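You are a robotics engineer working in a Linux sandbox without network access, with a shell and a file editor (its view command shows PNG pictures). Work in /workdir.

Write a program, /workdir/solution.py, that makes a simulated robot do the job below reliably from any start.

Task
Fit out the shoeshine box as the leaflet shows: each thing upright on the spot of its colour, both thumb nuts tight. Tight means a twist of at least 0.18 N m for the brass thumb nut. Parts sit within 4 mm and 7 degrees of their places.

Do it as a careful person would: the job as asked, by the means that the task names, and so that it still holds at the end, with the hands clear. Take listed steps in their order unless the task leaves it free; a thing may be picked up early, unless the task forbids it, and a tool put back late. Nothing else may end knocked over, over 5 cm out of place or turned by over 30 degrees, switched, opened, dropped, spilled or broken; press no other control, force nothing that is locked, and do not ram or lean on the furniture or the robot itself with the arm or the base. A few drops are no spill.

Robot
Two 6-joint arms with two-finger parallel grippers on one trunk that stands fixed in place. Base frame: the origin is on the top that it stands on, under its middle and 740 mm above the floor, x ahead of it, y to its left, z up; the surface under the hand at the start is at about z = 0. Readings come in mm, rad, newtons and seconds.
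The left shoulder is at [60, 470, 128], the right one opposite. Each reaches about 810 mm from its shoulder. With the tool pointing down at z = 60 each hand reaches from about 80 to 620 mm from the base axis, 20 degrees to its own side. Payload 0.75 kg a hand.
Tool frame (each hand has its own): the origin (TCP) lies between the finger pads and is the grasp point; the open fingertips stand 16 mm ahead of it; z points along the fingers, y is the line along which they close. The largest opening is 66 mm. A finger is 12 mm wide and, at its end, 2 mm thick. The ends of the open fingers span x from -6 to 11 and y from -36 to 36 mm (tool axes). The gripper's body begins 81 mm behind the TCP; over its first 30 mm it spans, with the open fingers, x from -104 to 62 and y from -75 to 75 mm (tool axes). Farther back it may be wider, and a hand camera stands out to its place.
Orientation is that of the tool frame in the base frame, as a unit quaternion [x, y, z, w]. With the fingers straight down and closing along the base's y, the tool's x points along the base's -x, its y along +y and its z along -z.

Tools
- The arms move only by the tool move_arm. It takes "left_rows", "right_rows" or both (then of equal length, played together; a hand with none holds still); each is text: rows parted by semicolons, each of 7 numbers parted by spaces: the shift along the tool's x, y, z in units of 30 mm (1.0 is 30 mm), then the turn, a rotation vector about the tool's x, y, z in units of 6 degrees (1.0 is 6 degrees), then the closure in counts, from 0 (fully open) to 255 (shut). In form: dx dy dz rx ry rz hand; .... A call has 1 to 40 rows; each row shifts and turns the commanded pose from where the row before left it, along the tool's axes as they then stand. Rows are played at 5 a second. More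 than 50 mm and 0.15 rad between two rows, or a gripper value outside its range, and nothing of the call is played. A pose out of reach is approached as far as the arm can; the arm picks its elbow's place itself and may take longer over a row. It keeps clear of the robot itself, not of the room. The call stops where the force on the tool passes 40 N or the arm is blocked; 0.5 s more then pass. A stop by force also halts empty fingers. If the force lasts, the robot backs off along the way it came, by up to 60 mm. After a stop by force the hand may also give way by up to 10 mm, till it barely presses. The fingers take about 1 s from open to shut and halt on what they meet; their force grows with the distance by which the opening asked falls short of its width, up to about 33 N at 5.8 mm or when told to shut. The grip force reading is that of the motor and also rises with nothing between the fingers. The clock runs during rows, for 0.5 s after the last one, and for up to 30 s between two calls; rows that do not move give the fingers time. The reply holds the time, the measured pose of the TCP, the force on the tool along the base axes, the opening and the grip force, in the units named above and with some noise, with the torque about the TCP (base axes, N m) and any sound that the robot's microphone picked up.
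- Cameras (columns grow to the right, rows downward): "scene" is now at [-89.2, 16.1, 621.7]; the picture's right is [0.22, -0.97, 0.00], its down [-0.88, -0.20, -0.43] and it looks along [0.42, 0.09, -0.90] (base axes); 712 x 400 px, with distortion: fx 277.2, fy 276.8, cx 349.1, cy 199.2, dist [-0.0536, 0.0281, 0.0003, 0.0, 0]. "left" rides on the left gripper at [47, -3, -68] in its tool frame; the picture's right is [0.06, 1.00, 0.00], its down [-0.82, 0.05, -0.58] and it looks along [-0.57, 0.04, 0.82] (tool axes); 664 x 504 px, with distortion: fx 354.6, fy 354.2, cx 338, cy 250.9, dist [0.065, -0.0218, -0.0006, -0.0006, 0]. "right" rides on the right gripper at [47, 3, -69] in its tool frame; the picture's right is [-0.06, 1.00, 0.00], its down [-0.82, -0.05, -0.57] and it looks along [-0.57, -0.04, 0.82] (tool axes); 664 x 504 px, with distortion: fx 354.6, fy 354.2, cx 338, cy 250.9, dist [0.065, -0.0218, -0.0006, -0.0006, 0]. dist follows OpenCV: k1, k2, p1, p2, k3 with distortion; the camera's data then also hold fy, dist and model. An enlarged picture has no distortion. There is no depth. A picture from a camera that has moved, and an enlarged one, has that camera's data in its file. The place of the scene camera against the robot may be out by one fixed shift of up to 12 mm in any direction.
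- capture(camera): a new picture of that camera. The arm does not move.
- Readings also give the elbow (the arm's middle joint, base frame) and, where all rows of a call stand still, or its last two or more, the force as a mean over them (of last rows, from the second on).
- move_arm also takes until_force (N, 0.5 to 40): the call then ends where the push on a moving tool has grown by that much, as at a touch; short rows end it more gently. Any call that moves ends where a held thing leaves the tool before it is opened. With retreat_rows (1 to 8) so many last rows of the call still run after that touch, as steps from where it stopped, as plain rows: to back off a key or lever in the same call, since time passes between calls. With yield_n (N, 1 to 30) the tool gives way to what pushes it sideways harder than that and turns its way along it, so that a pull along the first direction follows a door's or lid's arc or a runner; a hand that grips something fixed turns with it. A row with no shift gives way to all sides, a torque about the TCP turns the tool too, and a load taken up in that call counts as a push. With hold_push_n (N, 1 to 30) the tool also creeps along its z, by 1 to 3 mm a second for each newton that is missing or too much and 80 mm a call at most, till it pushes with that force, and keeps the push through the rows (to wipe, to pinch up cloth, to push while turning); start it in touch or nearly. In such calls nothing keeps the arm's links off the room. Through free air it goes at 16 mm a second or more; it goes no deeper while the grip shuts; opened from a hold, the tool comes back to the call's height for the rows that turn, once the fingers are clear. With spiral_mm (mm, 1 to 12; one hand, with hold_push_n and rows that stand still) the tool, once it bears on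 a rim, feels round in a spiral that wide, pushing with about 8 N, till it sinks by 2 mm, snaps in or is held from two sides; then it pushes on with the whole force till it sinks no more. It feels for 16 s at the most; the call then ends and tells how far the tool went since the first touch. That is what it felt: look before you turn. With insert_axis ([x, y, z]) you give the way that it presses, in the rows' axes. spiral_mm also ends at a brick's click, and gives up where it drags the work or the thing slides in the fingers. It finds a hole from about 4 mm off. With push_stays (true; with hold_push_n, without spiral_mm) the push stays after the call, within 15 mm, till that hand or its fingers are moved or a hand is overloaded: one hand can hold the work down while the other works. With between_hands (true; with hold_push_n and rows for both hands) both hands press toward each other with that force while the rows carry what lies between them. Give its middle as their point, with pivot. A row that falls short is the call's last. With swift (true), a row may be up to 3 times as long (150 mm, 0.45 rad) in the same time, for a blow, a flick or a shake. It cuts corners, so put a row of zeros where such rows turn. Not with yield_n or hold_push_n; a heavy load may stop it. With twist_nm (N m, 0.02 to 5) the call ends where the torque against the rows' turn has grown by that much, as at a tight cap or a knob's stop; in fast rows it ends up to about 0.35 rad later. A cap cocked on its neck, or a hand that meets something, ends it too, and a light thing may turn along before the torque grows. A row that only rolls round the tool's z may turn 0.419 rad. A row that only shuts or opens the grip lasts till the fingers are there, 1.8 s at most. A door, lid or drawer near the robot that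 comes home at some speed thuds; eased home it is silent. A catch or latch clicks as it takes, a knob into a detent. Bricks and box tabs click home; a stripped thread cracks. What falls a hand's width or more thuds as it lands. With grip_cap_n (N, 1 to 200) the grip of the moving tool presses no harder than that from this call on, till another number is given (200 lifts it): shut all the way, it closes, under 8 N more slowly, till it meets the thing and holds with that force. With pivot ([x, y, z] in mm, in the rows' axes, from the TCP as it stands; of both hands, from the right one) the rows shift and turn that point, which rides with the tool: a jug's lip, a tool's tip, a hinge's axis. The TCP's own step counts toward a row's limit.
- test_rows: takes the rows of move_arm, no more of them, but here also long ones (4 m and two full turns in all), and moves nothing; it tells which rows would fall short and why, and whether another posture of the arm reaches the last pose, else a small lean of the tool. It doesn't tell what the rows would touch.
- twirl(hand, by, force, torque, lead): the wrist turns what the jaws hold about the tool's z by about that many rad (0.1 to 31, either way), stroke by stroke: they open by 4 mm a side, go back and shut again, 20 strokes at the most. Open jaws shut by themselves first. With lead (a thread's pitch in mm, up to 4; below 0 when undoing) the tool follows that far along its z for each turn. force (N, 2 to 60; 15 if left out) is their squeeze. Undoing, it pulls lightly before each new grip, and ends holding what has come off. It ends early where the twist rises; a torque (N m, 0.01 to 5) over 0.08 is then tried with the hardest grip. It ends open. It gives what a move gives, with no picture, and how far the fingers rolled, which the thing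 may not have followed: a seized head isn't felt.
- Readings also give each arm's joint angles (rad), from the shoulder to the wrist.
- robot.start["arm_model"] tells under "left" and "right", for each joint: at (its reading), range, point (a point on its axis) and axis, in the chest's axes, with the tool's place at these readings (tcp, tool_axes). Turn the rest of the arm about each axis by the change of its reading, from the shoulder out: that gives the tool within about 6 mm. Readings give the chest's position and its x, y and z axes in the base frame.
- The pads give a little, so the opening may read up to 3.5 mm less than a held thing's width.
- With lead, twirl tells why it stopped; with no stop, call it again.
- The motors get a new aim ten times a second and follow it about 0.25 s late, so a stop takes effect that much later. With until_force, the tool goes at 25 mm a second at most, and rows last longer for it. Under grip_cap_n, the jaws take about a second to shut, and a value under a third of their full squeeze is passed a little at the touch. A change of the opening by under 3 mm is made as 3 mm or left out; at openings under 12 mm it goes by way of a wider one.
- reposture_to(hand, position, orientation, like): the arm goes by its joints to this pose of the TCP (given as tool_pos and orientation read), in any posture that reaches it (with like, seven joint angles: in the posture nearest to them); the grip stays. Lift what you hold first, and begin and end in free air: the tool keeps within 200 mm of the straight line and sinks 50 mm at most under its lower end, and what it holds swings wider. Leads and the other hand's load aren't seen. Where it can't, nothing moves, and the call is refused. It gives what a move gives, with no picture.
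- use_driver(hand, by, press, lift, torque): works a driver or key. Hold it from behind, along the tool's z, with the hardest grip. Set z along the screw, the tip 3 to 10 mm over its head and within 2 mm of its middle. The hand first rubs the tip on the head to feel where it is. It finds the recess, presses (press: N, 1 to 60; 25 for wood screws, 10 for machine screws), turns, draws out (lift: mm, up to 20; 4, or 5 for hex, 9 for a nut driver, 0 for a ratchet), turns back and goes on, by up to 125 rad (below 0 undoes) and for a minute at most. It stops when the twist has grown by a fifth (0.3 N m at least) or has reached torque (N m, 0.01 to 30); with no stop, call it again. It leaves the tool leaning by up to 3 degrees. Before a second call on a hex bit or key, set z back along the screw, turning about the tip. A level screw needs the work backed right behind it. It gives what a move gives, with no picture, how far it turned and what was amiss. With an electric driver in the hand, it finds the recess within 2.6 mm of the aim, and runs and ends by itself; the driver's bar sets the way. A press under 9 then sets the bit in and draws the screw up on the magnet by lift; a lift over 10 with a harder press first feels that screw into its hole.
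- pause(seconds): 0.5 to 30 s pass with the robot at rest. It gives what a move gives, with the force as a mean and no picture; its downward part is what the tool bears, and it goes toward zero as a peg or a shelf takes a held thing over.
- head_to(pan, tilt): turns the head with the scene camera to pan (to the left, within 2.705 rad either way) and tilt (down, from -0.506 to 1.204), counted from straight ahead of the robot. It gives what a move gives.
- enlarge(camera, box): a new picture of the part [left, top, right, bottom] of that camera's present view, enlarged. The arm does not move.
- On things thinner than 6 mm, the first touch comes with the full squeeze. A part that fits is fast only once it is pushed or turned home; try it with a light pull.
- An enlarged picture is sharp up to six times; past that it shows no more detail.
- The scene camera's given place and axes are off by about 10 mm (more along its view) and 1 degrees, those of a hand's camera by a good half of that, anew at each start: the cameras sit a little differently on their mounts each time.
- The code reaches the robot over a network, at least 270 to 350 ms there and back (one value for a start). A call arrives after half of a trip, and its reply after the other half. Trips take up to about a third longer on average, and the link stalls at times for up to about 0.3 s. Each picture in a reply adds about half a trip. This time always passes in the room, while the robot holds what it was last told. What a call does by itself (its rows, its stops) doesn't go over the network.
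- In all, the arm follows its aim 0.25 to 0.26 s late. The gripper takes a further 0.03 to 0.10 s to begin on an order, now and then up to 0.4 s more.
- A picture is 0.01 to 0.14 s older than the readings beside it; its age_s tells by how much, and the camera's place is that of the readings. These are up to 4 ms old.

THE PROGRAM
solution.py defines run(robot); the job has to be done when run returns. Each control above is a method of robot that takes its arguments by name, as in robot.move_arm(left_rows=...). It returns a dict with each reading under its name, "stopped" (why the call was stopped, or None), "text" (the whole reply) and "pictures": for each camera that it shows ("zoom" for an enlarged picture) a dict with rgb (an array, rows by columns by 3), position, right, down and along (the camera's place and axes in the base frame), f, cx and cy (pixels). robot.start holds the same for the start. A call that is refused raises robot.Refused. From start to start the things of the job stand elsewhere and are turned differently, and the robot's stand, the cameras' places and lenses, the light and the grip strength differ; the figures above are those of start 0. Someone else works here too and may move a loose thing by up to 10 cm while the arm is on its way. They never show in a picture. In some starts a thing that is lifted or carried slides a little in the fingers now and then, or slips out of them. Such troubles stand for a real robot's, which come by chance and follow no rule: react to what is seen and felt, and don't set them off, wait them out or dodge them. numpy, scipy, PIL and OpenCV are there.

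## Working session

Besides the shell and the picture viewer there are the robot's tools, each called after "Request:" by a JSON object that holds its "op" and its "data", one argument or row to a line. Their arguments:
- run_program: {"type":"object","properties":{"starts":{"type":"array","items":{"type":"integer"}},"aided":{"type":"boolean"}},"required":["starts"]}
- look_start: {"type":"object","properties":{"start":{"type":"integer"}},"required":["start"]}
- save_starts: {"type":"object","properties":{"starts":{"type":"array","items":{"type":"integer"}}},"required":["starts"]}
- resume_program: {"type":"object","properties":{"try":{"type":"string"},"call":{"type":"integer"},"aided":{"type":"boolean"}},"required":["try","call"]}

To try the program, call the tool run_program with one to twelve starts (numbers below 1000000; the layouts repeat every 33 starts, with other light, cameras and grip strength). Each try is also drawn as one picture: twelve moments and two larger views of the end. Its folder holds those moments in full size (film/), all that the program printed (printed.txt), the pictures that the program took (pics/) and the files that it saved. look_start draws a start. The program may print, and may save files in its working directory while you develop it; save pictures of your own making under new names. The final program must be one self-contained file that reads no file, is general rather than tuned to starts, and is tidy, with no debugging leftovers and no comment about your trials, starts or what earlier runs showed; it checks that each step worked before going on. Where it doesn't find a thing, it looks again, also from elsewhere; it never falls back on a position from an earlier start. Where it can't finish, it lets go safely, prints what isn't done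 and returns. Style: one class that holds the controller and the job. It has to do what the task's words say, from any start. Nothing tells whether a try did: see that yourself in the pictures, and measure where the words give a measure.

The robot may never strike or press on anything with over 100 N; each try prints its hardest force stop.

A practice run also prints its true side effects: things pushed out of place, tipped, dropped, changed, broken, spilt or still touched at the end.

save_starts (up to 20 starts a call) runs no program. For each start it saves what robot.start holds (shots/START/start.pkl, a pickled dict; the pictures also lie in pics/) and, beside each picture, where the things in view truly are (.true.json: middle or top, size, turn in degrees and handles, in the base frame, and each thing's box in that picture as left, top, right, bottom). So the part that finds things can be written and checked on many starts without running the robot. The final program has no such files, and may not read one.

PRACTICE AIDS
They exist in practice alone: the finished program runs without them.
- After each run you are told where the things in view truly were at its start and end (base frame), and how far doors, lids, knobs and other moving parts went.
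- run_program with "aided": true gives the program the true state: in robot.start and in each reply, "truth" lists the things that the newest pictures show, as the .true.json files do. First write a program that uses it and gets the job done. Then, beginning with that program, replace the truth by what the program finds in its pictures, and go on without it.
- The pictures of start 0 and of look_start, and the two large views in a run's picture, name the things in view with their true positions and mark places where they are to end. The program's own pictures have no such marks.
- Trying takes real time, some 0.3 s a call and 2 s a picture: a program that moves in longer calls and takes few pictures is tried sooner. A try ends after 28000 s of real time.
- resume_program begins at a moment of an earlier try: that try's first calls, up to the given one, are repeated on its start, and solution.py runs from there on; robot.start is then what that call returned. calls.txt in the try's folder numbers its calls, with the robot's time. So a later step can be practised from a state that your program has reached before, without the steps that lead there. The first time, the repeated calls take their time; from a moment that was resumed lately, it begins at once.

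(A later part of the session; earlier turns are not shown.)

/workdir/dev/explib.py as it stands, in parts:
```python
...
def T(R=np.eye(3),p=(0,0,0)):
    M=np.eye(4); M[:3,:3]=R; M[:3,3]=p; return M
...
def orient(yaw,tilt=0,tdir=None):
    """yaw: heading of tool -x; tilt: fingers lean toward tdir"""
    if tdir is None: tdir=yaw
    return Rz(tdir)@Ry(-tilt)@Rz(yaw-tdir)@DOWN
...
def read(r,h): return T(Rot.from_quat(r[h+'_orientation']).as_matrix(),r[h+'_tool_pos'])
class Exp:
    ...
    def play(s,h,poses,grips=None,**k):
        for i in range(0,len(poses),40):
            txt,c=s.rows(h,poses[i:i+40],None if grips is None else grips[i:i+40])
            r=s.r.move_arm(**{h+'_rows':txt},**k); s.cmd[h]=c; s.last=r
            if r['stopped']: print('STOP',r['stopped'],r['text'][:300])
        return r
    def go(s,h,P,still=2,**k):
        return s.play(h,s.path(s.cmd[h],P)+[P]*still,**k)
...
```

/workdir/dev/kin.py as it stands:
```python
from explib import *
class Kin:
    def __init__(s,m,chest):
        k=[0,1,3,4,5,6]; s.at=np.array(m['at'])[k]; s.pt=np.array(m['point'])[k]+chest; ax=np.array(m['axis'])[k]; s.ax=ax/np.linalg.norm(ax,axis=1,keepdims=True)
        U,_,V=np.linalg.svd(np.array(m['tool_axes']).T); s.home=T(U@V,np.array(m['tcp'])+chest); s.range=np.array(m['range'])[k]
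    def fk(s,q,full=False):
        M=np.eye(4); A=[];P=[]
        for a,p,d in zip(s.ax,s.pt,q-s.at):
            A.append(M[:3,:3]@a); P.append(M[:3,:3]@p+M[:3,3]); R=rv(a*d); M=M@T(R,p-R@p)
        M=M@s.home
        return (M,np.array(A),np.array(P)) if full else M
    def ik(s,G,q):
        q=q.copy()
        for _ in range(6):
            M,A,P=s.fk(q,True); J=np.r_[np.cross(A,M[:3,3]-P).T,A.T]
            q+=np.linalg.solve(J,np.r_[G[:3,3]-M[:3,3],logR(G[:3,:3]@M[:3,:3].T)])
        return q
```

View /workdir/tmp/a.png

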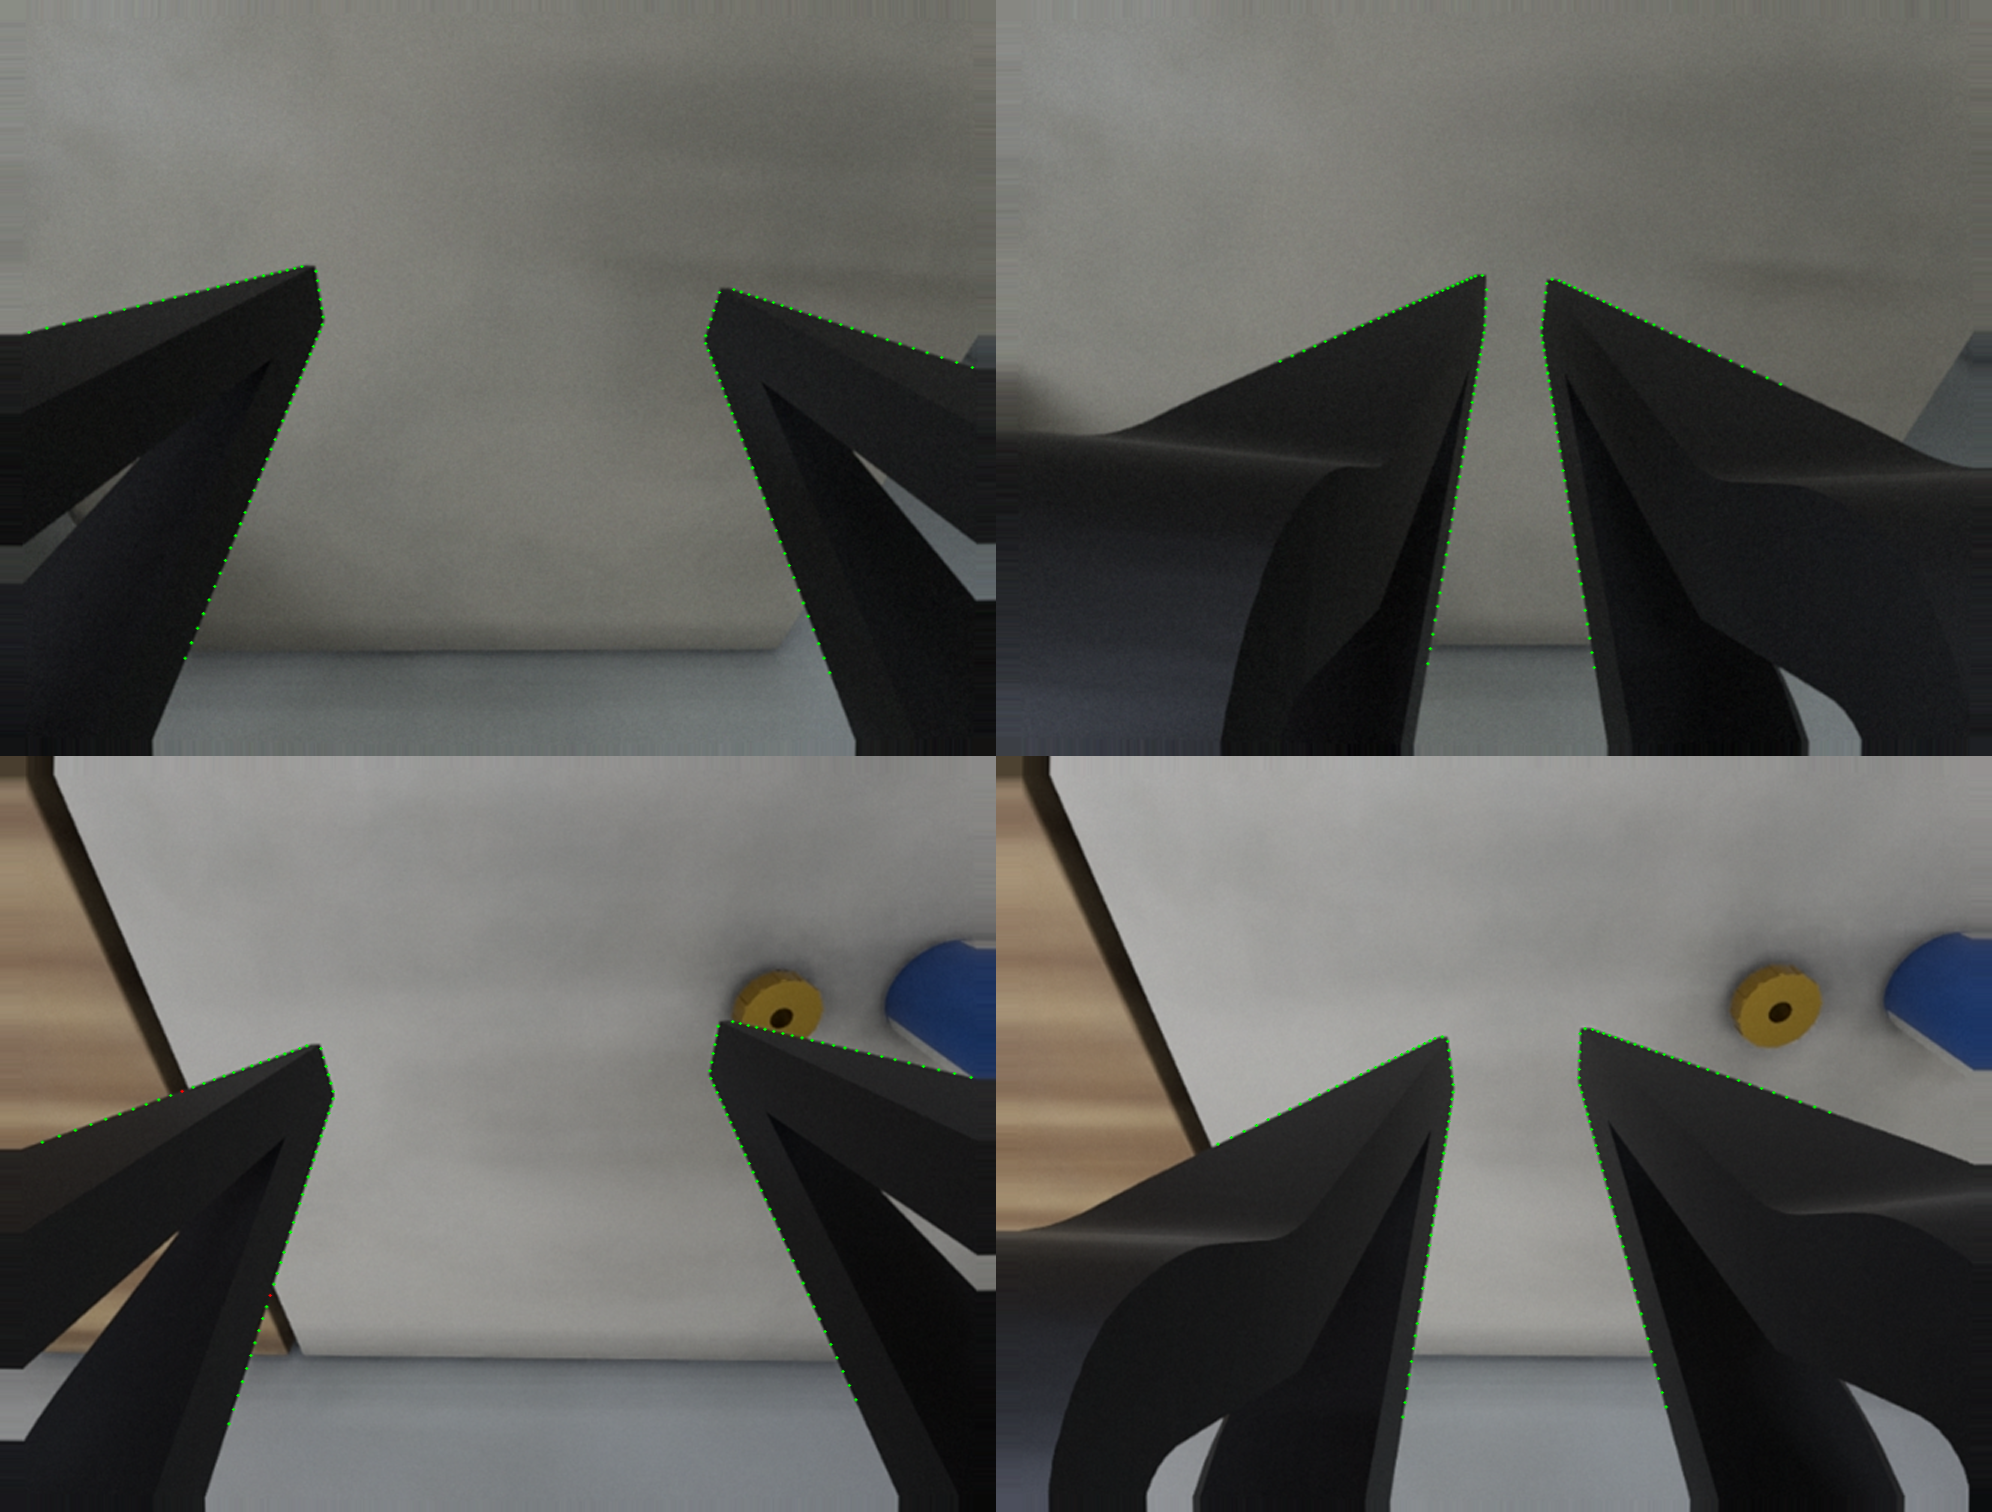

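```bash
cd /workdir/dev; cat > e3.py <<'E'
def run(robot):
    e=Exp(robot); rng=np.random.default_rng(0); out=[]
    e.go('right',T(orient(0.3),[300,-420,260]))
    h='left'; K=Kin(robot.start['arm_model'][h],np.array(robot.start['chest position']))
    jq=lambda r:np.array(r[h+'_joint angles'])[[0,1,3,4,5,6]]
    def rec(r,tag): out.append(dict(tag=tag,t=r['time'],cmd=e.cmd[h].copy(),read=read(r,h),q=jq(r),f=r[h+'_contact_force'],fm=r.get(h+'_mean force'),m=r[h+'_moment']))
    for n,P in enumerate([T(orient(-1.57),[330,30,190]),T(orient(-1.2,0.5),[330,-100,190]),T(orient(-0.8),[250,300,150])]):
        r=e.go(h,P,still=3); rec(r,(n,'go'))
        for i in range(3): rec(robot.pause(seconds=[0.5,2,6][i]),(n,'pause'))
        q0=K.ik(P,jq(r)); dq=np.zeros(6)
        for i in range(36):
            dq=0.6*dq+rng.normal(0,[0.012,0.006,0.003][i//12],6)
            rec(e.play(h,[K.fk(q0+dq)]*3),(n,'step'))
        for amp in (0.006,0.012,0.02):
            e.go(h,T(p=rng.normal(0,8,3))@P,still=0)
            rec(e.play(h,[P]+[K.fk(q0+amp*(-1)**k*(1-k/12)) for k in range(12)]+[P]*2),(n,'dither%g'%amp))
    pickle.dump((out,robot.start['arm_model']),open('id.pkl','wb'))
E
(cat explib.py; tail -n +2 kin.py; cat e3.py) > ../solution.py
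```

```text
(no output)
```

Request:
{"op": "run_program", "data": {
  "starts": [21,5]
}}

```text
start 21: the program crashed; ended at 158 s after 93 calls; force stops 0; side effects: none; picture: runs/008_start21/film.png
truly, at the start (base frame, mm): shoeshine box middle [323.0, 42.0, 74.0], turned -90.0 degrees; long divider middle [252.0, 341.0, 34.0], turned -100.0 degrees; short divider middle [183.0, 352.0, 34.0], turned -100.0 degrees; short divider middle [217.0, 346.0, 34.0], turned -100.0 degrees; blue cleaner bottle middle [481.0, -284.0, 48.0], turned 153.0 degrees; white whitener bottle middle [364.0, -334.0, 48.0], turned 134.0 degrees; yellow dauber brush middle [398.0, -144.0, 39.0], turned -45.0 degrees; black cream jar middle [215.0, -356.0, 28.0], turned 101.0 degrees; red cream jar middle [114.0, -96.0, 28.0], turned -167.0 degrees; green cream jar middle [299.0, -171.0, 28.0], turned -65.0 degrees; bridge bar middle [197.0, -44.0, 12.0], turned -93.0 degrees; green footrest middle [408.0, 255.0, 11.0], turned 177.0 degrees; brass thumb nut middle [194.0, -294.0, 8.0], turned 5.0 degrees; brass thumb nut middle [487.0, -350.0, 8.0], turned 132.0 degrees; leaflet middle [626.0, 36.0, 133.0], turned -88.0 degrees; wooden divider holder middle [217.0, 346.0, 13.0], turned -100.0 degrees
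truly, at the end (base frame, mm): shoeshine box middle [323.0, 42.0, 74.0], turned -90.0 degrees; long divider middle [252.0, 341.0, 34.0], turned -100.0 degrees; short divider middle [183.0, 352.0, 34.0], turned -100.0 degrees; short divider middle [217.0, 346.0, 34.0], turned -100.0 degrees; blue cleaner bottle middle [481.0, -284.0, 48.0], turned 153.0 degrees; white whitener bottle middle [364.0, -334.0, 48.0], turned 134.0 degrees; yellow dauber brush middle [398.0, -144.0, 39.0], turned -45.0 degrees; black cream jar middle [215.0, -356.0, 28.0], turned 101.0 degrees; red cream jar middle [114.0, -96.0, 28.0], turned -167.0 degrees; green cream jar middle [299.0, -171.0, 28.0], turned -65.0 degrees; bridge bar middle [197.0, -44.0, 12.0], turned -93.0 degrees; green footrest middle [408.0, 255.0, 11.0], turned 177.0 degrees; brass thumb nut middle [194.0, -294.0, 8.0], turned 5.0 degrees; brass thumb nut middle [487.0, -350.0, 8.0], turned 132.0 degrees; leaflet middle [626.0, 36.0, 133.0], turned -88.0 degrees
Traceback (most recent call last):
  File "solution.py", line 86, in run
    rec(e.play(h,[P]+[K.fk(q0+amp*(-1)**k*(1-k/12)) for k in range(12)]+[P]*2),(n,'dither%g'%amp))
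        ~~~~~~^^^^^^^^^^^^^^^^^^^^^^^^^^^^^^^^^^^^^^^^^^^^^^^^^^^^^^^^^^^^^^^^
  File "solution.py", line 39, in play
    r=s.r.move_arm(**{h+'_rows':txt},**k); s.cmd[h]=c; s.last=r
Refused: row 3 steps farther than a row can; nothing moved

start 5: the program crashed; ended at 165 s after 93 calls; force stops 0; side effects: none; picture: runs/008_start5/film.png
truly, at the start (base frame, mm): shoeshine box middle [354.0, -89.0, 74.0], turned 92.0 degrees; long divider middle [301.0, 318.0, 34.0], turned -90.0 degrees; short divider middle [231.0, 318.0, 34.0], turned -90.0 degrees; short divider middle [266.0, 318.0, 34.0], turned -90.0 degrees; blue cleaner bottle middle [557.0, -444.0, 48.0], turned -55.0 degrees; white whitener bottle middle [322.0, -275.0, 48.0], turned -89.0 degrees; yellow dauber brush middle [365.0, -415.0, 39.0], turned 121.0 degrees; black cream jar middle [420.0, -305.0, 28.0], turned 170.0 degrees; red cream jar middle [181.0, -161.0, 28.0], turned 69.0 degrees; green cream jar middle [90.0, -241.0, 28.0], turned -88.0 degrees; bridge bar middle [158.0, 97.0, 12.0], turned -124.0 degrees; green footrest middle [416.0, 120.0, 11.0], turned -9.0 degrees; brass thumb nut middle [187.0, -251.0, 8.0], turned 77.0 degrees; brass thumb nut middle [137.0, -356.0, 8.0], turned -125.0 degrees; leaflet middle [628.0, 45.0, 133.0], turned -92.0 degrees; wooden divider holder middle [266.0, 318.0, 13.0], turned -90.0 degrees
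truly, at the end (base frame, mm): shoeshine box middle [354.0, -89.0, 74.0], turned 92.0 degrees; long divider middle [301.0, 318.0, 34.0], turned -90.0 degrees; short divider middle [231.0, 318.0, 34.0], turned -90.0 degrees; short divider middle [266.0, 318.0, 34.0], turned -90.0 degrees; blue cleaner bottle middle [557.0, -444.0, 48.0], turned -55.0 degrees; white whitener bottle middle [322.0, -275.0, 48.0], turned -89.0 degrees; yellow dauber brush middle [365.0, -415.0, 39.0], turned 121.0 degrees; black cream jar middle [420.0, -305.0, 28.0], turned 170.0 degrees; red cream jar middle [181.0, -161.0, 28.0], turned 69.0 degrees; green cream jar middle [90.0, -241.0, 28.0], turned -88.0 degrees; bridge bar middle [158.0, 97.0, 12.0], turned -124.0 degrees; green footrest middle [416.0, 120.0, 11.0], turned -9.0 degrees; brass thumb nut middle [187.0, -251.0, 8.0], turned 77.0 degrees; brass thumb nut middle [137.0, -356.0, 8.0], turned -125.0 degrees; leaflet middle [628.0, 45.0, 133.0], turned -92.0 degrees
Traceback (most recent call last):
  File "solution.py", line 86, in run
    rec(e.play(h,[P]+[K.fk(q0+amp*(-1)**k*(1-k/12)) for k in range(12)]+[P]*2),(n,'dither%g'%amp))
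        ~~~~~~^^^^^^^^^^^^^^^^^^^^^^^^^^^^^^^^^^^^^^^^^^^^^^^^^^^^^^^^^^^^^^^^
  File "solution.py", line 39, in play
    r=s.r.move_arm(**{h+'_rows':txt},**k); s.cmd[h]=c; s.last=r
Refused: row 3 steps farther than a row can; nothing moved
```

```bash
cd /workdir/dev; sed -i 's/for amp in (0.006,0.012,0.02):/for amp in (0.005,0.009,0.014):/; s/^    pickle.dump/        pickle.dump/' e3.py; (cat explib.py; tail -n +2 kin.py; cat e3.py) > ../solution.py
```

```text
(no output)
```

Request:
{"op": "run_program", "data": {
  "starts": [21,5]
}}

```text
start 21: the program ran to its end; ended at 241 s after 139 calls; force stops 0; side effects: none; picture: runs/009_start21/film.png
truly, at the start (base frame, mm): shoeshine box middle [323.0, 42.0, 74.0], turned -90.0 degrees; long divider middle [252.0, 341.0, 34.0], turned -100.0 degrees; short divider middle [183.0, 352.0, 34.0], turned -100.0 degrees; short divider middle [217.0, 346.0, 34.0], turned -100.0 degrees; blue cleaner bottle middle [481.0, -284.0, 48.0], turned 153.0 degrees; white whitener bottle middle [364.0, -334.0, 48.0], turned 134.0 degrees; yellow dauber brush middle [398.0, -144.0, 39.0], turned -45.0 degrees; black cream jar middle [215.0, -356.0, 28.0], turned 101.0 degrees; red cream jar middle [114.0, -96.0, 28.0], turned -167.0 degrees; green cream jar middle [299.0, -171.0, 28.0], turned -65.0 degrees; bridge bar middle [197.0, -44.0, 12.0], turned -93.0 degrees; green footrest middle [408.0, 255.0, 11.0], turned 177.0 degrees; brass thumb nut middle [194.0, -294.0, 8.0], turned 5.0 degrees; brass thumb nut middle [487.0, -350.0, 8.0], turned 132.0 degrees; leaflet middle [626.0, 36.0, 133.0], turned -88.0 degrees; wooden divider holder middle [217.0, 346.0, 13.0], turned -100.0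 degrees
truly, at the end (base frame, mm): shoeshine box middle [323.0, 42.0, 74.0], turned -90.0 degrees; long divider middle [252.0, 341.0, 34.0], turned -100.0 degrees; short divider middle [183.0, 352.0, 34.0], turned -100.0 degrees; short divider middle [217.0, 346.0, 34.0], turned -100.0 degrees; blue cleaner bottle middle [481.0, -284.0, 48.0], turned 153.0 degrees; white whitener bottle middle [364.0, -334.0, 48.0], turned 134.0 degrees; yellow dauber brush middle [398.0, -144.0, 39.0], turned -45.0 degrees; black cream jar middle [215.0, -356.0, 28.0], turned 101.0 degrees; red cream jar middle [114.0, -96.0, 28.0], turned -167.0 degrees; green cream jar middle [299.0, -171.0, 28.0], turned -65.0 degrees; bridge bar middle [197.0, -44.0, 12.0], turned -93.0 degrees; green footrest middle [408.0, 255.0, 11.0], turned 177.0 degrees; brass thumb nut middle [194.0, -294.0, 8.0], turned 5.0 degrees; brass thumb nut middle [487.0, -350.0, 8.0], turned 132.0 degrees; wooden divider holder middle [217.0, 346.0, 13.0], turned -100.0 degrees

start 5: the program ran to its end; ended at 252 s after 139 calls; force stops 0; side effects: none; picture: runs/009_start5/film.png
truly, at the start (base frame, mm): shoeshine box middle [354.0, -89.0, 74.0], turned 92.0 degrees; long divider middle [301.0, 318.0, 34.0], turned -90.0 degrees; short divider middle [231.0, 318.0, 34.0], turned -90.0 degrees; short divider middle [266.0, 318.0, 34.0], turned -90.0 degrees; blue cleaner bottle middle [557.0, -444.0, 48.0], turned -55.0 degrees; white whitener bottle middle [322.0, -275.0, 48.0], turned -89.0 degrees; yellow dauber brush middle [365.0, -415.0, 39.0], turned 121.0 degrees; black cream jar middle [420.0, -305.0, 28.0], turned 170.0 degrees; red cream jar middle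 [181.0, -161.0, 28.0], turned 69.0 degrees; green cream jar middle [90.0, -241.0, 28.0], turned -88.0 degrees; bridge bar middle [158.0, 97.0, 12.0], turned -124.0 degrees; green footrest middle [416.0, 120.0, 11.0], turned -9.0 degrees; brass thumb nut middle [187.0, -251.0, 8.0], turned 77.0 degrees; brass thumb nut middle [137.0, -356.0, 8.0], turned -125.0 degrees; leaflet middle [628.0, 45.0, 133.0], turned -92.0 degrees; wooden divider holder middle [266.0, 318.0, 13.0], turned -90.0 degrees
truly, at the end (base frame, mm): shoeshine box middle [354.0, -89.0, 74.0], turned 92.0 degrees; long divider middle [301.0, 318.0, 34.0], turned -90.0 degrees; short divider middle [231.0, 318.0, 34.0], turned -90.0 degrees; short divider middle [266.0, 318.0, 34.0], turned -90.0 degrees; blue cleaner bottle middle [557.0, -444.0, 48.0], turned -55.0 degrees; white whitener bottle middle [322.0, -275.0, 48.0], turned -89.0 degrees; yellow dauber brush middle [365.0, -415.0, 39.0], turned 121.0 degrees; black cream jar middle [420.0, -305.0, 28.0], turned 170.0 degrees; red cream jar middle [181.0, -161.0, 28.0], turned 69.0 degrees; green cream jar middle [90.0, -241.0, 28.0], turned -88.0 degrees; bridge bar middle [158.0, 97.0, 12.0], turned -124.0 degrees; green footrest middle [416.0, 120.0, 11.0], turned -9.0 degrees; brass thumb nut middle [187.0, -251.0, 8.0], turned 77.0 degrees; brass thumb nut middle [137.0, -356.0, 8.0], turned -125.0 degrees; wooden divider holder middle [266.0, 318.0, 13.0], turned -90.0 degrees
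```

```bash
cd /workdir/dev; cat > id1.py <<'E'
import sys
from kin import *
for f in sys.argv[1:]:
    out,am=pickle.load(open(f,'rb')); K=Kin(am['left'],np.array([0,0,128.]))
    for o in out:
        o['qr']=K.ik(o['read'],o['q']); o['qc']=K.ik(o['cmd'],o['q']); M,A,P=K.fk(o['qr'],True); J=np.r_[np.cross(A,M[:3,3]-P).T/1000,A.T]
        o['tau']=J.T@np.r_[o['fm'] or o['f'],o['m']]; o['e']=(o['qc']-o['qr'])*1000
        if o['tag'][1]!='step': print(o['tag'],o['t'],o['e'],o['tau'],o['read'][:3,3]-o['cmd'][:3,3])
    for n in range(3):
        s=[o for o in out if o['tag']==(n,'step')]; E=np.array([o['e'] for o in s]); Tq=np.array([o['tau'] for o in s])
        print(n,'emin',E.min(0),'emax',E.max(0))
        for j in range(6):
            a=np.polyfit(E[:,j],Tq[:,j],1); print('   j',j,'Kp %.1f off %.2f res %.3f (%.2f mrad)'%(a[0]*1000,a[1],np.std(Tq[:,j]-np.polyval(a,E[:,j])),np.std(Tq[:,j]-np.polyval(a,E[:,j]))/abs(a[0])))
    im=np.full((900,1800,3),255,np.uint8)
    for n in range(3):
        s=[o for o in out if o['tag']==(n,'step')]
        for a,b in zip(s,s[1:]):
            for j in range(6):
                x=(b['qc'][j]-a['qr'][j])*1000; y=(b['qr'][j]-a['qr'][j])*1000; ox=300+600*(j%3); oy=225+450*(j//3)
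                cv2.circle(im,(int(ox+x*9),int(oy-y*9)),3,[(255,0,0),(0,160,0),(0,0,255)][n],-1)
                for t in range(-30,31,10): cv2.line(im,(ox+t*9,oy-5),(ox+t*9,oy+5),0,1)
                cv2.line(im,(ox-200,oy+200),(ox+200,oy-200),(200,200,200),1)
    cv2.imwrite('../tmp/id_%s.png'%f.split('/')[-2],im)
E
python3 id1.py ../runs/009_start21/id.pkl ../runs/009_start5/id.pkl
```

```text
(0, 'go') 6.9 [ 1.09  1.57  1.66  1.97 -3.71 -6.26] [ 0.02  1.16  2.39  0.04  1.82 -0.03] [0.5 1.  1.3]
(0, 'pause') 8.2 [ 0.23  0.44  3.96  3.94 -5.35 -6.78] [ 0.1   0.83  2.14  0.07  1.75 -0.03] [0.5 0.9 1.4]
(0, 'pause') 11.0 [ 0.2  -0.84  6.2   3.95 -6.31 -6.81] [-0.09  0.77  1.91 -0.01  1.56 -0.  ] [0.6 0.7 1.4]
(0, 'pause') 17.8 [-0.04 -2.91  9.14  3.95 -7.18 -7.05] [ 0.    0.56  1.43  0.04  1.21 -0.  ] [0.7 0.3 1.2]
(0, 'dither0.005') 73.1 [ -1.86 -11.89   0.84   2.04   2.34   0.67] [-0.08 -0.87 -2.06 -0.02 -1.61 -0.  ] [ 0.2 -1.4 -5.9]
(0, 'dither0.009') 77.9 [  0.4  -19.27  14.43   0.62  -9.71  -1.53] [0.25 1.02 1.13 0.08 0.55 0.  ] [ 1.  -1.  -5.7]
(0, 'dither0.014') 82.7 [ -2.11  -9.53  21.41   1.5  -14.29  -1.05] [ 0.34  0.73  1.65  0.16  1.32 -0.  ] [-0.2 -1.2  1.4]
(1, 'go') 85.1 [ -2.57   4.1    0.02   2.7  -12.38  -2.  ] [ 0.09  1.19  2.48  0.01  2.18 -0.01] [-2.1  1.7  1.4]
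(1, 'pause') 86.4 [-2.22  6.41 -4.65  1.71 -7.38 -1.41] [0.02 0.82 2.1  0.01 1.95 0.  ] [-2.   1.6  1.5]
(1, 'pause') 89.2 [-2.13  3.99  0.05  1.7  -9.66 -1.42] [0.02 0.74 1.88 0.05 1.75 0.04] [-1.8  1.3  1.6]
(1, 'pause') 95.9 [ -2.86   2.29   2.95   4.88 -10.1   -2.46] [ 0.07  0.52  1.39  0.02  1.31 -0.03] [-1.5  1.   1.6]
(1, 'dither0.005') 151.7 [ -3.79 -13.8   12.1    7.18 -11.38  -1.79] [-0.2   1.15  1.68 -0.08  1.19 -0.02] [-0.8 -0.8 -5.1]
(1, 'dither0.009') 156.5 [-1.63 -8.2   9.29  7.74 -5.35 -4.2 ] [-0.48 -1.19 -1.78 -0.08 -1.27  0.  ] [ 0.7 -0.5 -2.1]
(1, 'dither0.014') 161.3 [ -0.49 -10.57  -0.86   5.69   3.67  -5.31] [-0.4  -1.16 -2.45 -0.1  -2.02  0.03] [ 1.2 -0.7 -6.7]
(2, 'go') 165.5 [-0.73 -5.7   3.28 -5.86 10.68  2.03] [ 0.06 -0.15 -1.38  0.   -0.95 -0.02] [ 1.5 -3.1 -0.5]
(2, 'pause') 166.8 [-0.4  -5.09  2.4  -5.87 10.96  2.36] [ 0.07 -0.01 -1.17  0.01 -0.91 -0.01] [ 1.4 -2.9 -0.6]
(2, 'pause') 169.6 [-0.6  -3.88  1.32 -5.86 10.83  2.16] [ 0.04  0.07 -0.99  0.01 -0.81 -0.  ] [ 1.1 -2.7 -0.6]
(2, 'pause') 176.3 [ 0.37 -2.16 -0.55 -6.54  9.08  1.48] [ 0.04  0.04 -0.8   0.   -0.65 -0.  ] [ 0.5 -2.  -0.7]
(2, 'dither0.005') 231.7 [-0.86  7.47 -4.5  -3.26  0.21  1.15] [ 0.05  0.22  0.78  0.03  0.15 -0.02] [-1.6  0.3  0.6]
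(2, 'dither0.009') 236.5 [ 1.12  3.52 -1.03 -3.26  0.69  4.98] [-0.14  0.14 -0.74 -0.12 -0.59 -0.02] [-0.4 -0.1  0.6]
(2, 'dither0.014') 241.3 [-1.39  7.49 -4.88 -4.54  3.12 -3.48] [-0.1   0.13  0.88 -0.01  0.31  0.02] [-1.5 -0.3  0.5]
0 emin [ -4.93 -24.62  -8.19  -1.99 -14.46  -5.92] emax [ 3.48  6.5  16.91  9.43  7.44  4.54]
   j 0 Kp -29.5 off -0.05 res 0.113 (3.84 mrad)
   j 1 Kp 10.3 off 0.29 res 0.640 (62.00 mrad)
   j 2 Kp 40.9 off -0.27 res 1.275 (31.15 mrad)
   j 3 Kp -4.2 off -0.00 res 0.062 (14.70 mrad)
   j 4 Kp -84.9 off -0.43 res 0.916 (10.78 mrad)
   j 5 Kp -1.4 off -0.00 res 0.019 (13.55 mrad)
1 emin [ -7.49 -42.71  -2.13  -0.7  -21.51  -8.37] emax [ 5.39  5.23 29.13 13.53  3.02  5.79]
   j 0 Kp -3.9 off -0.03 res 0.119 (30.87 mrad)
   j 1 Kp -37.8 off -0.20 res 0.699 (18.51 mrad)
   j 2 Kp 86.1 off -0.82 res 1.040 (12.08 mrad)
   j 3 Kp -4.2 off 0.01 res 0.061 (14.36 mrad)
   j 4 Kp -103.6 off -0.96 res 0.801 (7.73 mrad)
   j 5 Kp -3.0 off -0.00 res 0.027 (8.97 mrad)
2 emin [ -5.76  -4.41 -11.74  -9.54  -4.1   -3.92] emax [ 7.36 11.82  8.22  3.28 10.01 11.1 ]
   j 0 Kp -10.0 off 0.03 res 0.069 (6.90 mrad)
   j 1 Kp -28.2 off 0.17 res 0.296 (10.47 mrad)
   j 2 Kp -126.9 off -0.47 res 0.525 (4.14 mrad)
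   j 3 Kp -4.9 off 0.01 res 0.065 (13.27 mrad)
   j 4 Kp -75.3 off -0.11 res 0.353 (4.69 mrad)
   j 5 Kp 1.3 off -0.00 res 0.021 (15.55 mrad)
(0, 'go') 6.2 [ -1.66 -16.44  -2.02   0.55   3.92  -7.84] [ 0.06 -0.53 -2.57  0.06 -2.37  0.01] [ 0.1 -1.6 -9.1]
(0, 'pause') 7.6 [ -1.56 -16.21  -1.42   0.55   3.08  -7.74] [-0.08 -0.58 -2.49  0.05 -2.24  0.01] [ 0.1 -1.5 -8.8]
(0, 'pause') 10.5 [ -2.55 -14.01  -4.24   2.99   5.17  -8.36] [ 0.05 -0.6  -2.46  0.09 -2.21 -0.03] [ 0.  -1.4 -8.5]
(0, 'pause') 17.4 [ -1.73 -12.05  -3.29   1.03   2.74  -7.84] [ 0.06 -0.41 -1.99  0.02 -1.84 -0.01] [-0.2 -1.  -7.2]
(0, 'dither0.005') 75.7 [-1.44 -3.54 -4.64 -0.95  4.29 -0.8 ] [ 0.14  1.37  1.34  0.11  0.52 -0.03] [-0.6 -0.8 -3.2]
(0, 'dither0.009') 80.7 [ -0.86 -12.84  -1.62   0.15  -2.03  -0.04] [ 0.16  0.16 -0.64 -0.   -0.76  0.02] [-0.3 -0.3 -7.1]
(0, 'dither0.014') 85.6 [ 0.15  4.21 -4.3  -0.    0.09 -1.89] [ 0.29 -0.05  0.11  0.09  0.19 -0.04] [-0.4  0.8  0.9]
(1, 'go') 88.1 [ 1.07 12.58 -9.31 -5.75 -4.39  8.34] [0.05 0.77 1.87 0.01 1.7  0.  ] [-1.6  2.3  3.9]
(1, 'pause') 89.5 [ 1.15 11.82 -8.29 -5.79 -4.66  8.42] [-0.07  0.34  1.37  0.01  1.36  0.01] [-1.5  2.2  3.8]
(1, 'pause') 92.4 [ 0.08 10.84 -7.01 -2.45 -4.15  7.05] [ 0.13  0.36  1.3   0.02  1.27 -0.01] [-1.4  1.9  3.7]
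(1, 'pause') 99.3 [ 0.93 10.14 -8.12 -2.9  -2.38  8.01] [0.   0.   0.78 0.02 0.87 0.03] [-0.9  1.9  3. ]
(1, 'dither0.005') 158.2 [-1.07 -3.55  4.38  0.11 -8.2  -0.1 ] [ 0.07  1.49  1.96 -0.05  1.31 -0.01] [-0.9  0.3 -1.3]
(1, 'dither0.009') 163.1 [-1.96  4.43 -0.08  2.52 -3.59 -0.02] [0.14 0.12 1.   0.   1.05 0.03] [-1.1  0.5  2.4]
(1, 'dither0.014') 168.1 [-1.18  1.52  4.38  1.88 -6.93 -2.16] [ 0.02  0.69  1.54 -0.03  1.32  0.01] [-0.7  0.5  2. ]
(2, 'go') 172.4 [-7.05  5.04 -7.23 -4.52  7.95 -9.13] [ 0.09  0.02 -1.07  0.06 -0.86  0.02] [-2.2 -1.6 -0.8]
(2, 'pause') 173.8 [-7.02  5.52 -7.65 -4.52  7.9  -9.11] [ 0.06  0.06 -0.75  0.06 -0.66  0.03] [-2.3 -1.5 -0.8]
(2, 'pause') 176.6 [-6.7   6.32 -8.01 -4.52  7.45 -8.79] [ 0.09  0.11 -0.64  0.02 -0.63 -0.03] [-2.4 -1.3 -0.7]
(2, 'pause') 183.5 [-6.33  8.19 -8.96 -4.52  6.52 -8.42] [ 0.05  0.11 -0.46  0.04 -0.45  0.03] [-2.7 -0.9 -0.5]
(2, 'dither0.005') 241.9 [ 1.98 12.13 -9.6  -3.26  0.66  2.15] [-0.06  0.24  0.91 -0.16  0.39 -0.02] [-2.2  1.8  0.3]
(2, 'dither0.009') 246.9 [-0.57  6.64 -7.59 -3.26  4.14  1.44] [-0.27 -0.05 -0.48 -0.14 -0.31  0.02] [-1.6  0.4 -0.5]
(2, 'dither0.014') 251.8 [ 0.98  8.34 -9.08 -4.58  6.46  6.  ] [-0.    0.12 -0.65 -0.07 -0.36 -0.02] [-1.5  0.5 -0.5]
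0 emin [ -3.89 -13.41 -15.07  -5.92  -4.2   -8.62] emax [ 5.65 11.03  5.9   5.35 10.07  5.  ]
   j 0 Kp -35.4 off -0.04 res 0.109 (3.07 mrad)
   j 1 Kp 17.0 off 0.10 res 0.522 (30.75 mrad)
   j 2 Kp -41.8 off -0.58 res 1.066 (25.51 mrad)
   j 3 Kp -8.8 off -0.01 res 0.065 (7.42 mrad)
   j 4 Kp -94.7 off -0.23 res 0.797 (8.41 mrad)
   j 5 Kp -1.1 off 0.00 res 0.021 (19.08 mrad)
1 emin [ -5.7  -25.8  -13.03  -4.8  -13.97  -7.41] emax [ 3.22  8.45 10.69  9.04  7.35  4.13]
   j 0 Kp -23.5 off 0.02 res 0.141 (6.01 mrad)
   j 1 Kp -31.9 off 0.11 res 0.731 (22.92 mrad)
   j 2 Kp 71.8 off 0.17 res 1.156 (16.11 mrad)
   j 3 Kp -5.7 off 0.03 res 0.061 (10.84 mrad)
   j 4 Kp -147.4 off -0.44 res 0.733 (4.97 mrad)
   j 5 Kp -0.4 off 0.00 res 0.032 (70.34 mrad)
2 emin [ -3.59   0.47 -18.71 -14.06  -0.24  -4.07] emax [ 6.36 20.3   0.24 -0.38 11.11  9.39]
   j 0 Kp -15.1 off 0.03 res 0.061 (4.03 mrad)
   j 1 Kp -19.7 off 0.29 res 0.264 (13.41 mrad)
   j 2 Kp -133.6 off -1.43 res 0.393 (2.94 mrad)
   j 3 Kp -7.1 off -0.05 res 0.059 (8.31 mrad)
   j 4 Kp -31.8 off -0.15 res 0.409 (12.87 mrad)
   j 5 Kp 0.8 off -0.01 res 0.019 (23.94 mrad)
```

```bash
cd /workdir; ls dev runs tmp | head -100; cat dev/explib.py; cat dev/kin.py
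```

```text
dev:
ba.py
cal21.pkl
cal21.py
carve.npz
carve.py
e1.py
e2.py
e3.py
explib.py
fit1.pkl
fit1.py
fit2.pkl
fit2.py
fit3.pkl
fit3.py
fit4.py
fitf.py
id1.py
kin.py
models.py
vis.py

runs:
002_start1
004_start10
005_start0
006_start21
007_start21
008_start21
008_start5
009_start21
009_start5

tmp:
a.png
b.png
bp.py
grid.py
id_009_start21.png
id_009_start5.png
m0.png
m1.png
m2.png
m3.png
mont.py
import numpy as np, pickle, time, cv2
from scipy.spatial.transform import Rotation as Rot
np.set_printoptions(precision=2,suppress=True,linewidth=200)
def T(R=np.eye(3),p=(0,0,0)):
    M=np.eye(4); M[:3,:3]=R; M[:3,3]=p; return M
def rv(v): return cv2.Rodrigues(np.asarray(v,float).reshape(3,1))[0]
def logR(R): return Rot.from_matrix(R).as_rotvec()
def inv(M): return T(M[:3,:3].T,-M[:3,:3].T@M[:3,3])
def Rz(a): return rv([0,0,a])
def Ry(a): return rv([0,a,0])
def Rx(a): return rv([a,0,0])
DOWN=np.diag([-1.,1,-1])
def orient(yaw,tilt=0,tdir=None):
    """yaw: heading of tool -x; tilt: fingers lean toward tdir"""
    if tdir is None: tdir=yaw
    return Rz(tdir)@Ry(-tilt)@Rz(yaw-tdir)@DOWN
SH={'left':np.array([60,470,128.]),'right':np.array([60,-470,128.])}
def heading(h,p): return np.arctan2(p[1]-SH[h][1],p[0]-SH[h][0])
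def reach(h,M): return np.linalg.norm(M[:3,3]-199.7*M[:3,2]-SH[h])
def read(r,h): return T(Rot.from_quat(r[h+'_orientation']).as_matrix(),r[h+'_tool_pos'])
class Exp:
    def __init__(s,robot):
        s.r=robot; s.last=robot.start; s.cmd={h:read(robot.start,h) for h in SH}; s.grip={h:0 for h in SH}; s.log=[]; s.model=robot.start.get('arm_model')
    def rows(s,h,poses,grips=None):
        out=[]; c=s.cmd[h]
        for i,P in enumerate(poses):
            D=inv(c)@P
            row=np.round(np.r_[D[:3,3]/30,np.degrees(logR(D[:3,:3]))/6],4)
            out.append(' '.join('%.4f'%x for x in row)+' %d'%(s.grip[h] if grips is None else grips[i]))
            c=c@T(rv(np.radians(row[3:]*6)),row[:3]*30)
        return ';'.join(out),c
    def path(s,A,B,step=30,turn=0.13):
        w=logR(A[:3,:3].T@B[:3,:3]); d=B[:3,3]-A[:3,3]
        n=int(max(1,np.ceil(np.linalg.norm(d)/step),np.ceil(np.linalg.norm(w)/turn)))
        return [T(A[:3,:3]@rv(w*k/n),A[:3,3]+d*k/n) for k in range(1,n+1)]
    def play(s,h,poses,grips=None,**k):
        for i in range(0,len(poses),40):
            txt,c=s.rows(h,poses[i:i+40],None if grips is None else grips[i:i+40])
            r=s.r.move_arm(**{h+'_rows':txt},**k); s.cmd[h]=c; s.last=r
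            if r['stopped']: print('STOP',r['stopped'],r['text'][:300])
        return r
    def go(s,h,P,still=2,**k):
        return s.play(h,s.path(s.cmd[h],P)+[P]*still,**k)
    def shot(s,cam,box=None,tag=None):
        r=s.r.capture(camera=cam) if box is None else s.r.enlarge(camera=cam,box=[int(b) for b in box])
        p=list(r['pictures'].values())[0]
        s.log.append(dict(cam=cam,box=box,tag=tag,pic=p,state={k:v for k,v in s.last.items() if k not in('pictures','text','arm_model')},cmd={h:c.copy() for h,c in s.cmd.items()},truth=r.get('truth')))
        return p
    def save(s,name='log.pkl'): pickle.dump(dict(log=s.log,start=s.r.start),open(name,'wb'))
    def zoom_at(s,scene,p,half):
        d=np.array(p)-scene['position']; z=d@scene['along']
        u=scene['cx']+scene['f']*(d@scene['right'])/z; v=scene['cy']+scene['f']*(d@scene['down'])/z
        w=half*scene['f']/z
        return s.shot('scene',[max(0,u-w),max(0,v-w*0.56),min(711,u+w),min(399,v+w*0.56)])
from explib import *
class Kin:
    def __init__(s,m,chest):
        k=[0,1,3,4,5,6]; s.at=np.array(m['at'])[k]; s.pt=np.array(m['point'])[k]+chest; ax=np.array(m['axis'])[k]; s.ax=ax/np.linalg.norm(ax,axis=1,keepdims=True)
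        U,_,V=np.linalg.svd(np.array(m['tool_axes']).T); s.home=T(U@V,np.array(m['tcp'])+chest); s.range=np.array(m['range'])[k]
    def fk(s,q,full=False):
        M=np.eye(4); A=[];P=[]
        for a,p,d in zip(s.ax,s.pt,q-s.at):
            A.append(M[:3,:3]@a); P.append(M[:3,:3]@p+M[:3,3]); R=rv(a*d); M=M@T(R,p-R@p)
        M=M@s.home
        return (M,np.array(A),np.array(P)) if full else M
    def ik(s,G,q):
        q=q.copy()
        for _ in range(6):
            M,A,P=s.fk(q,True); J=np.r_[np.cross(A,M[:3,3]-P).T,A.T]
            q+=np.linalg.solve(J,np.r_[G[:3,3]-M[:3,3],logR(G[:3,:3]@M[:3,:3].T)])
        return q
```

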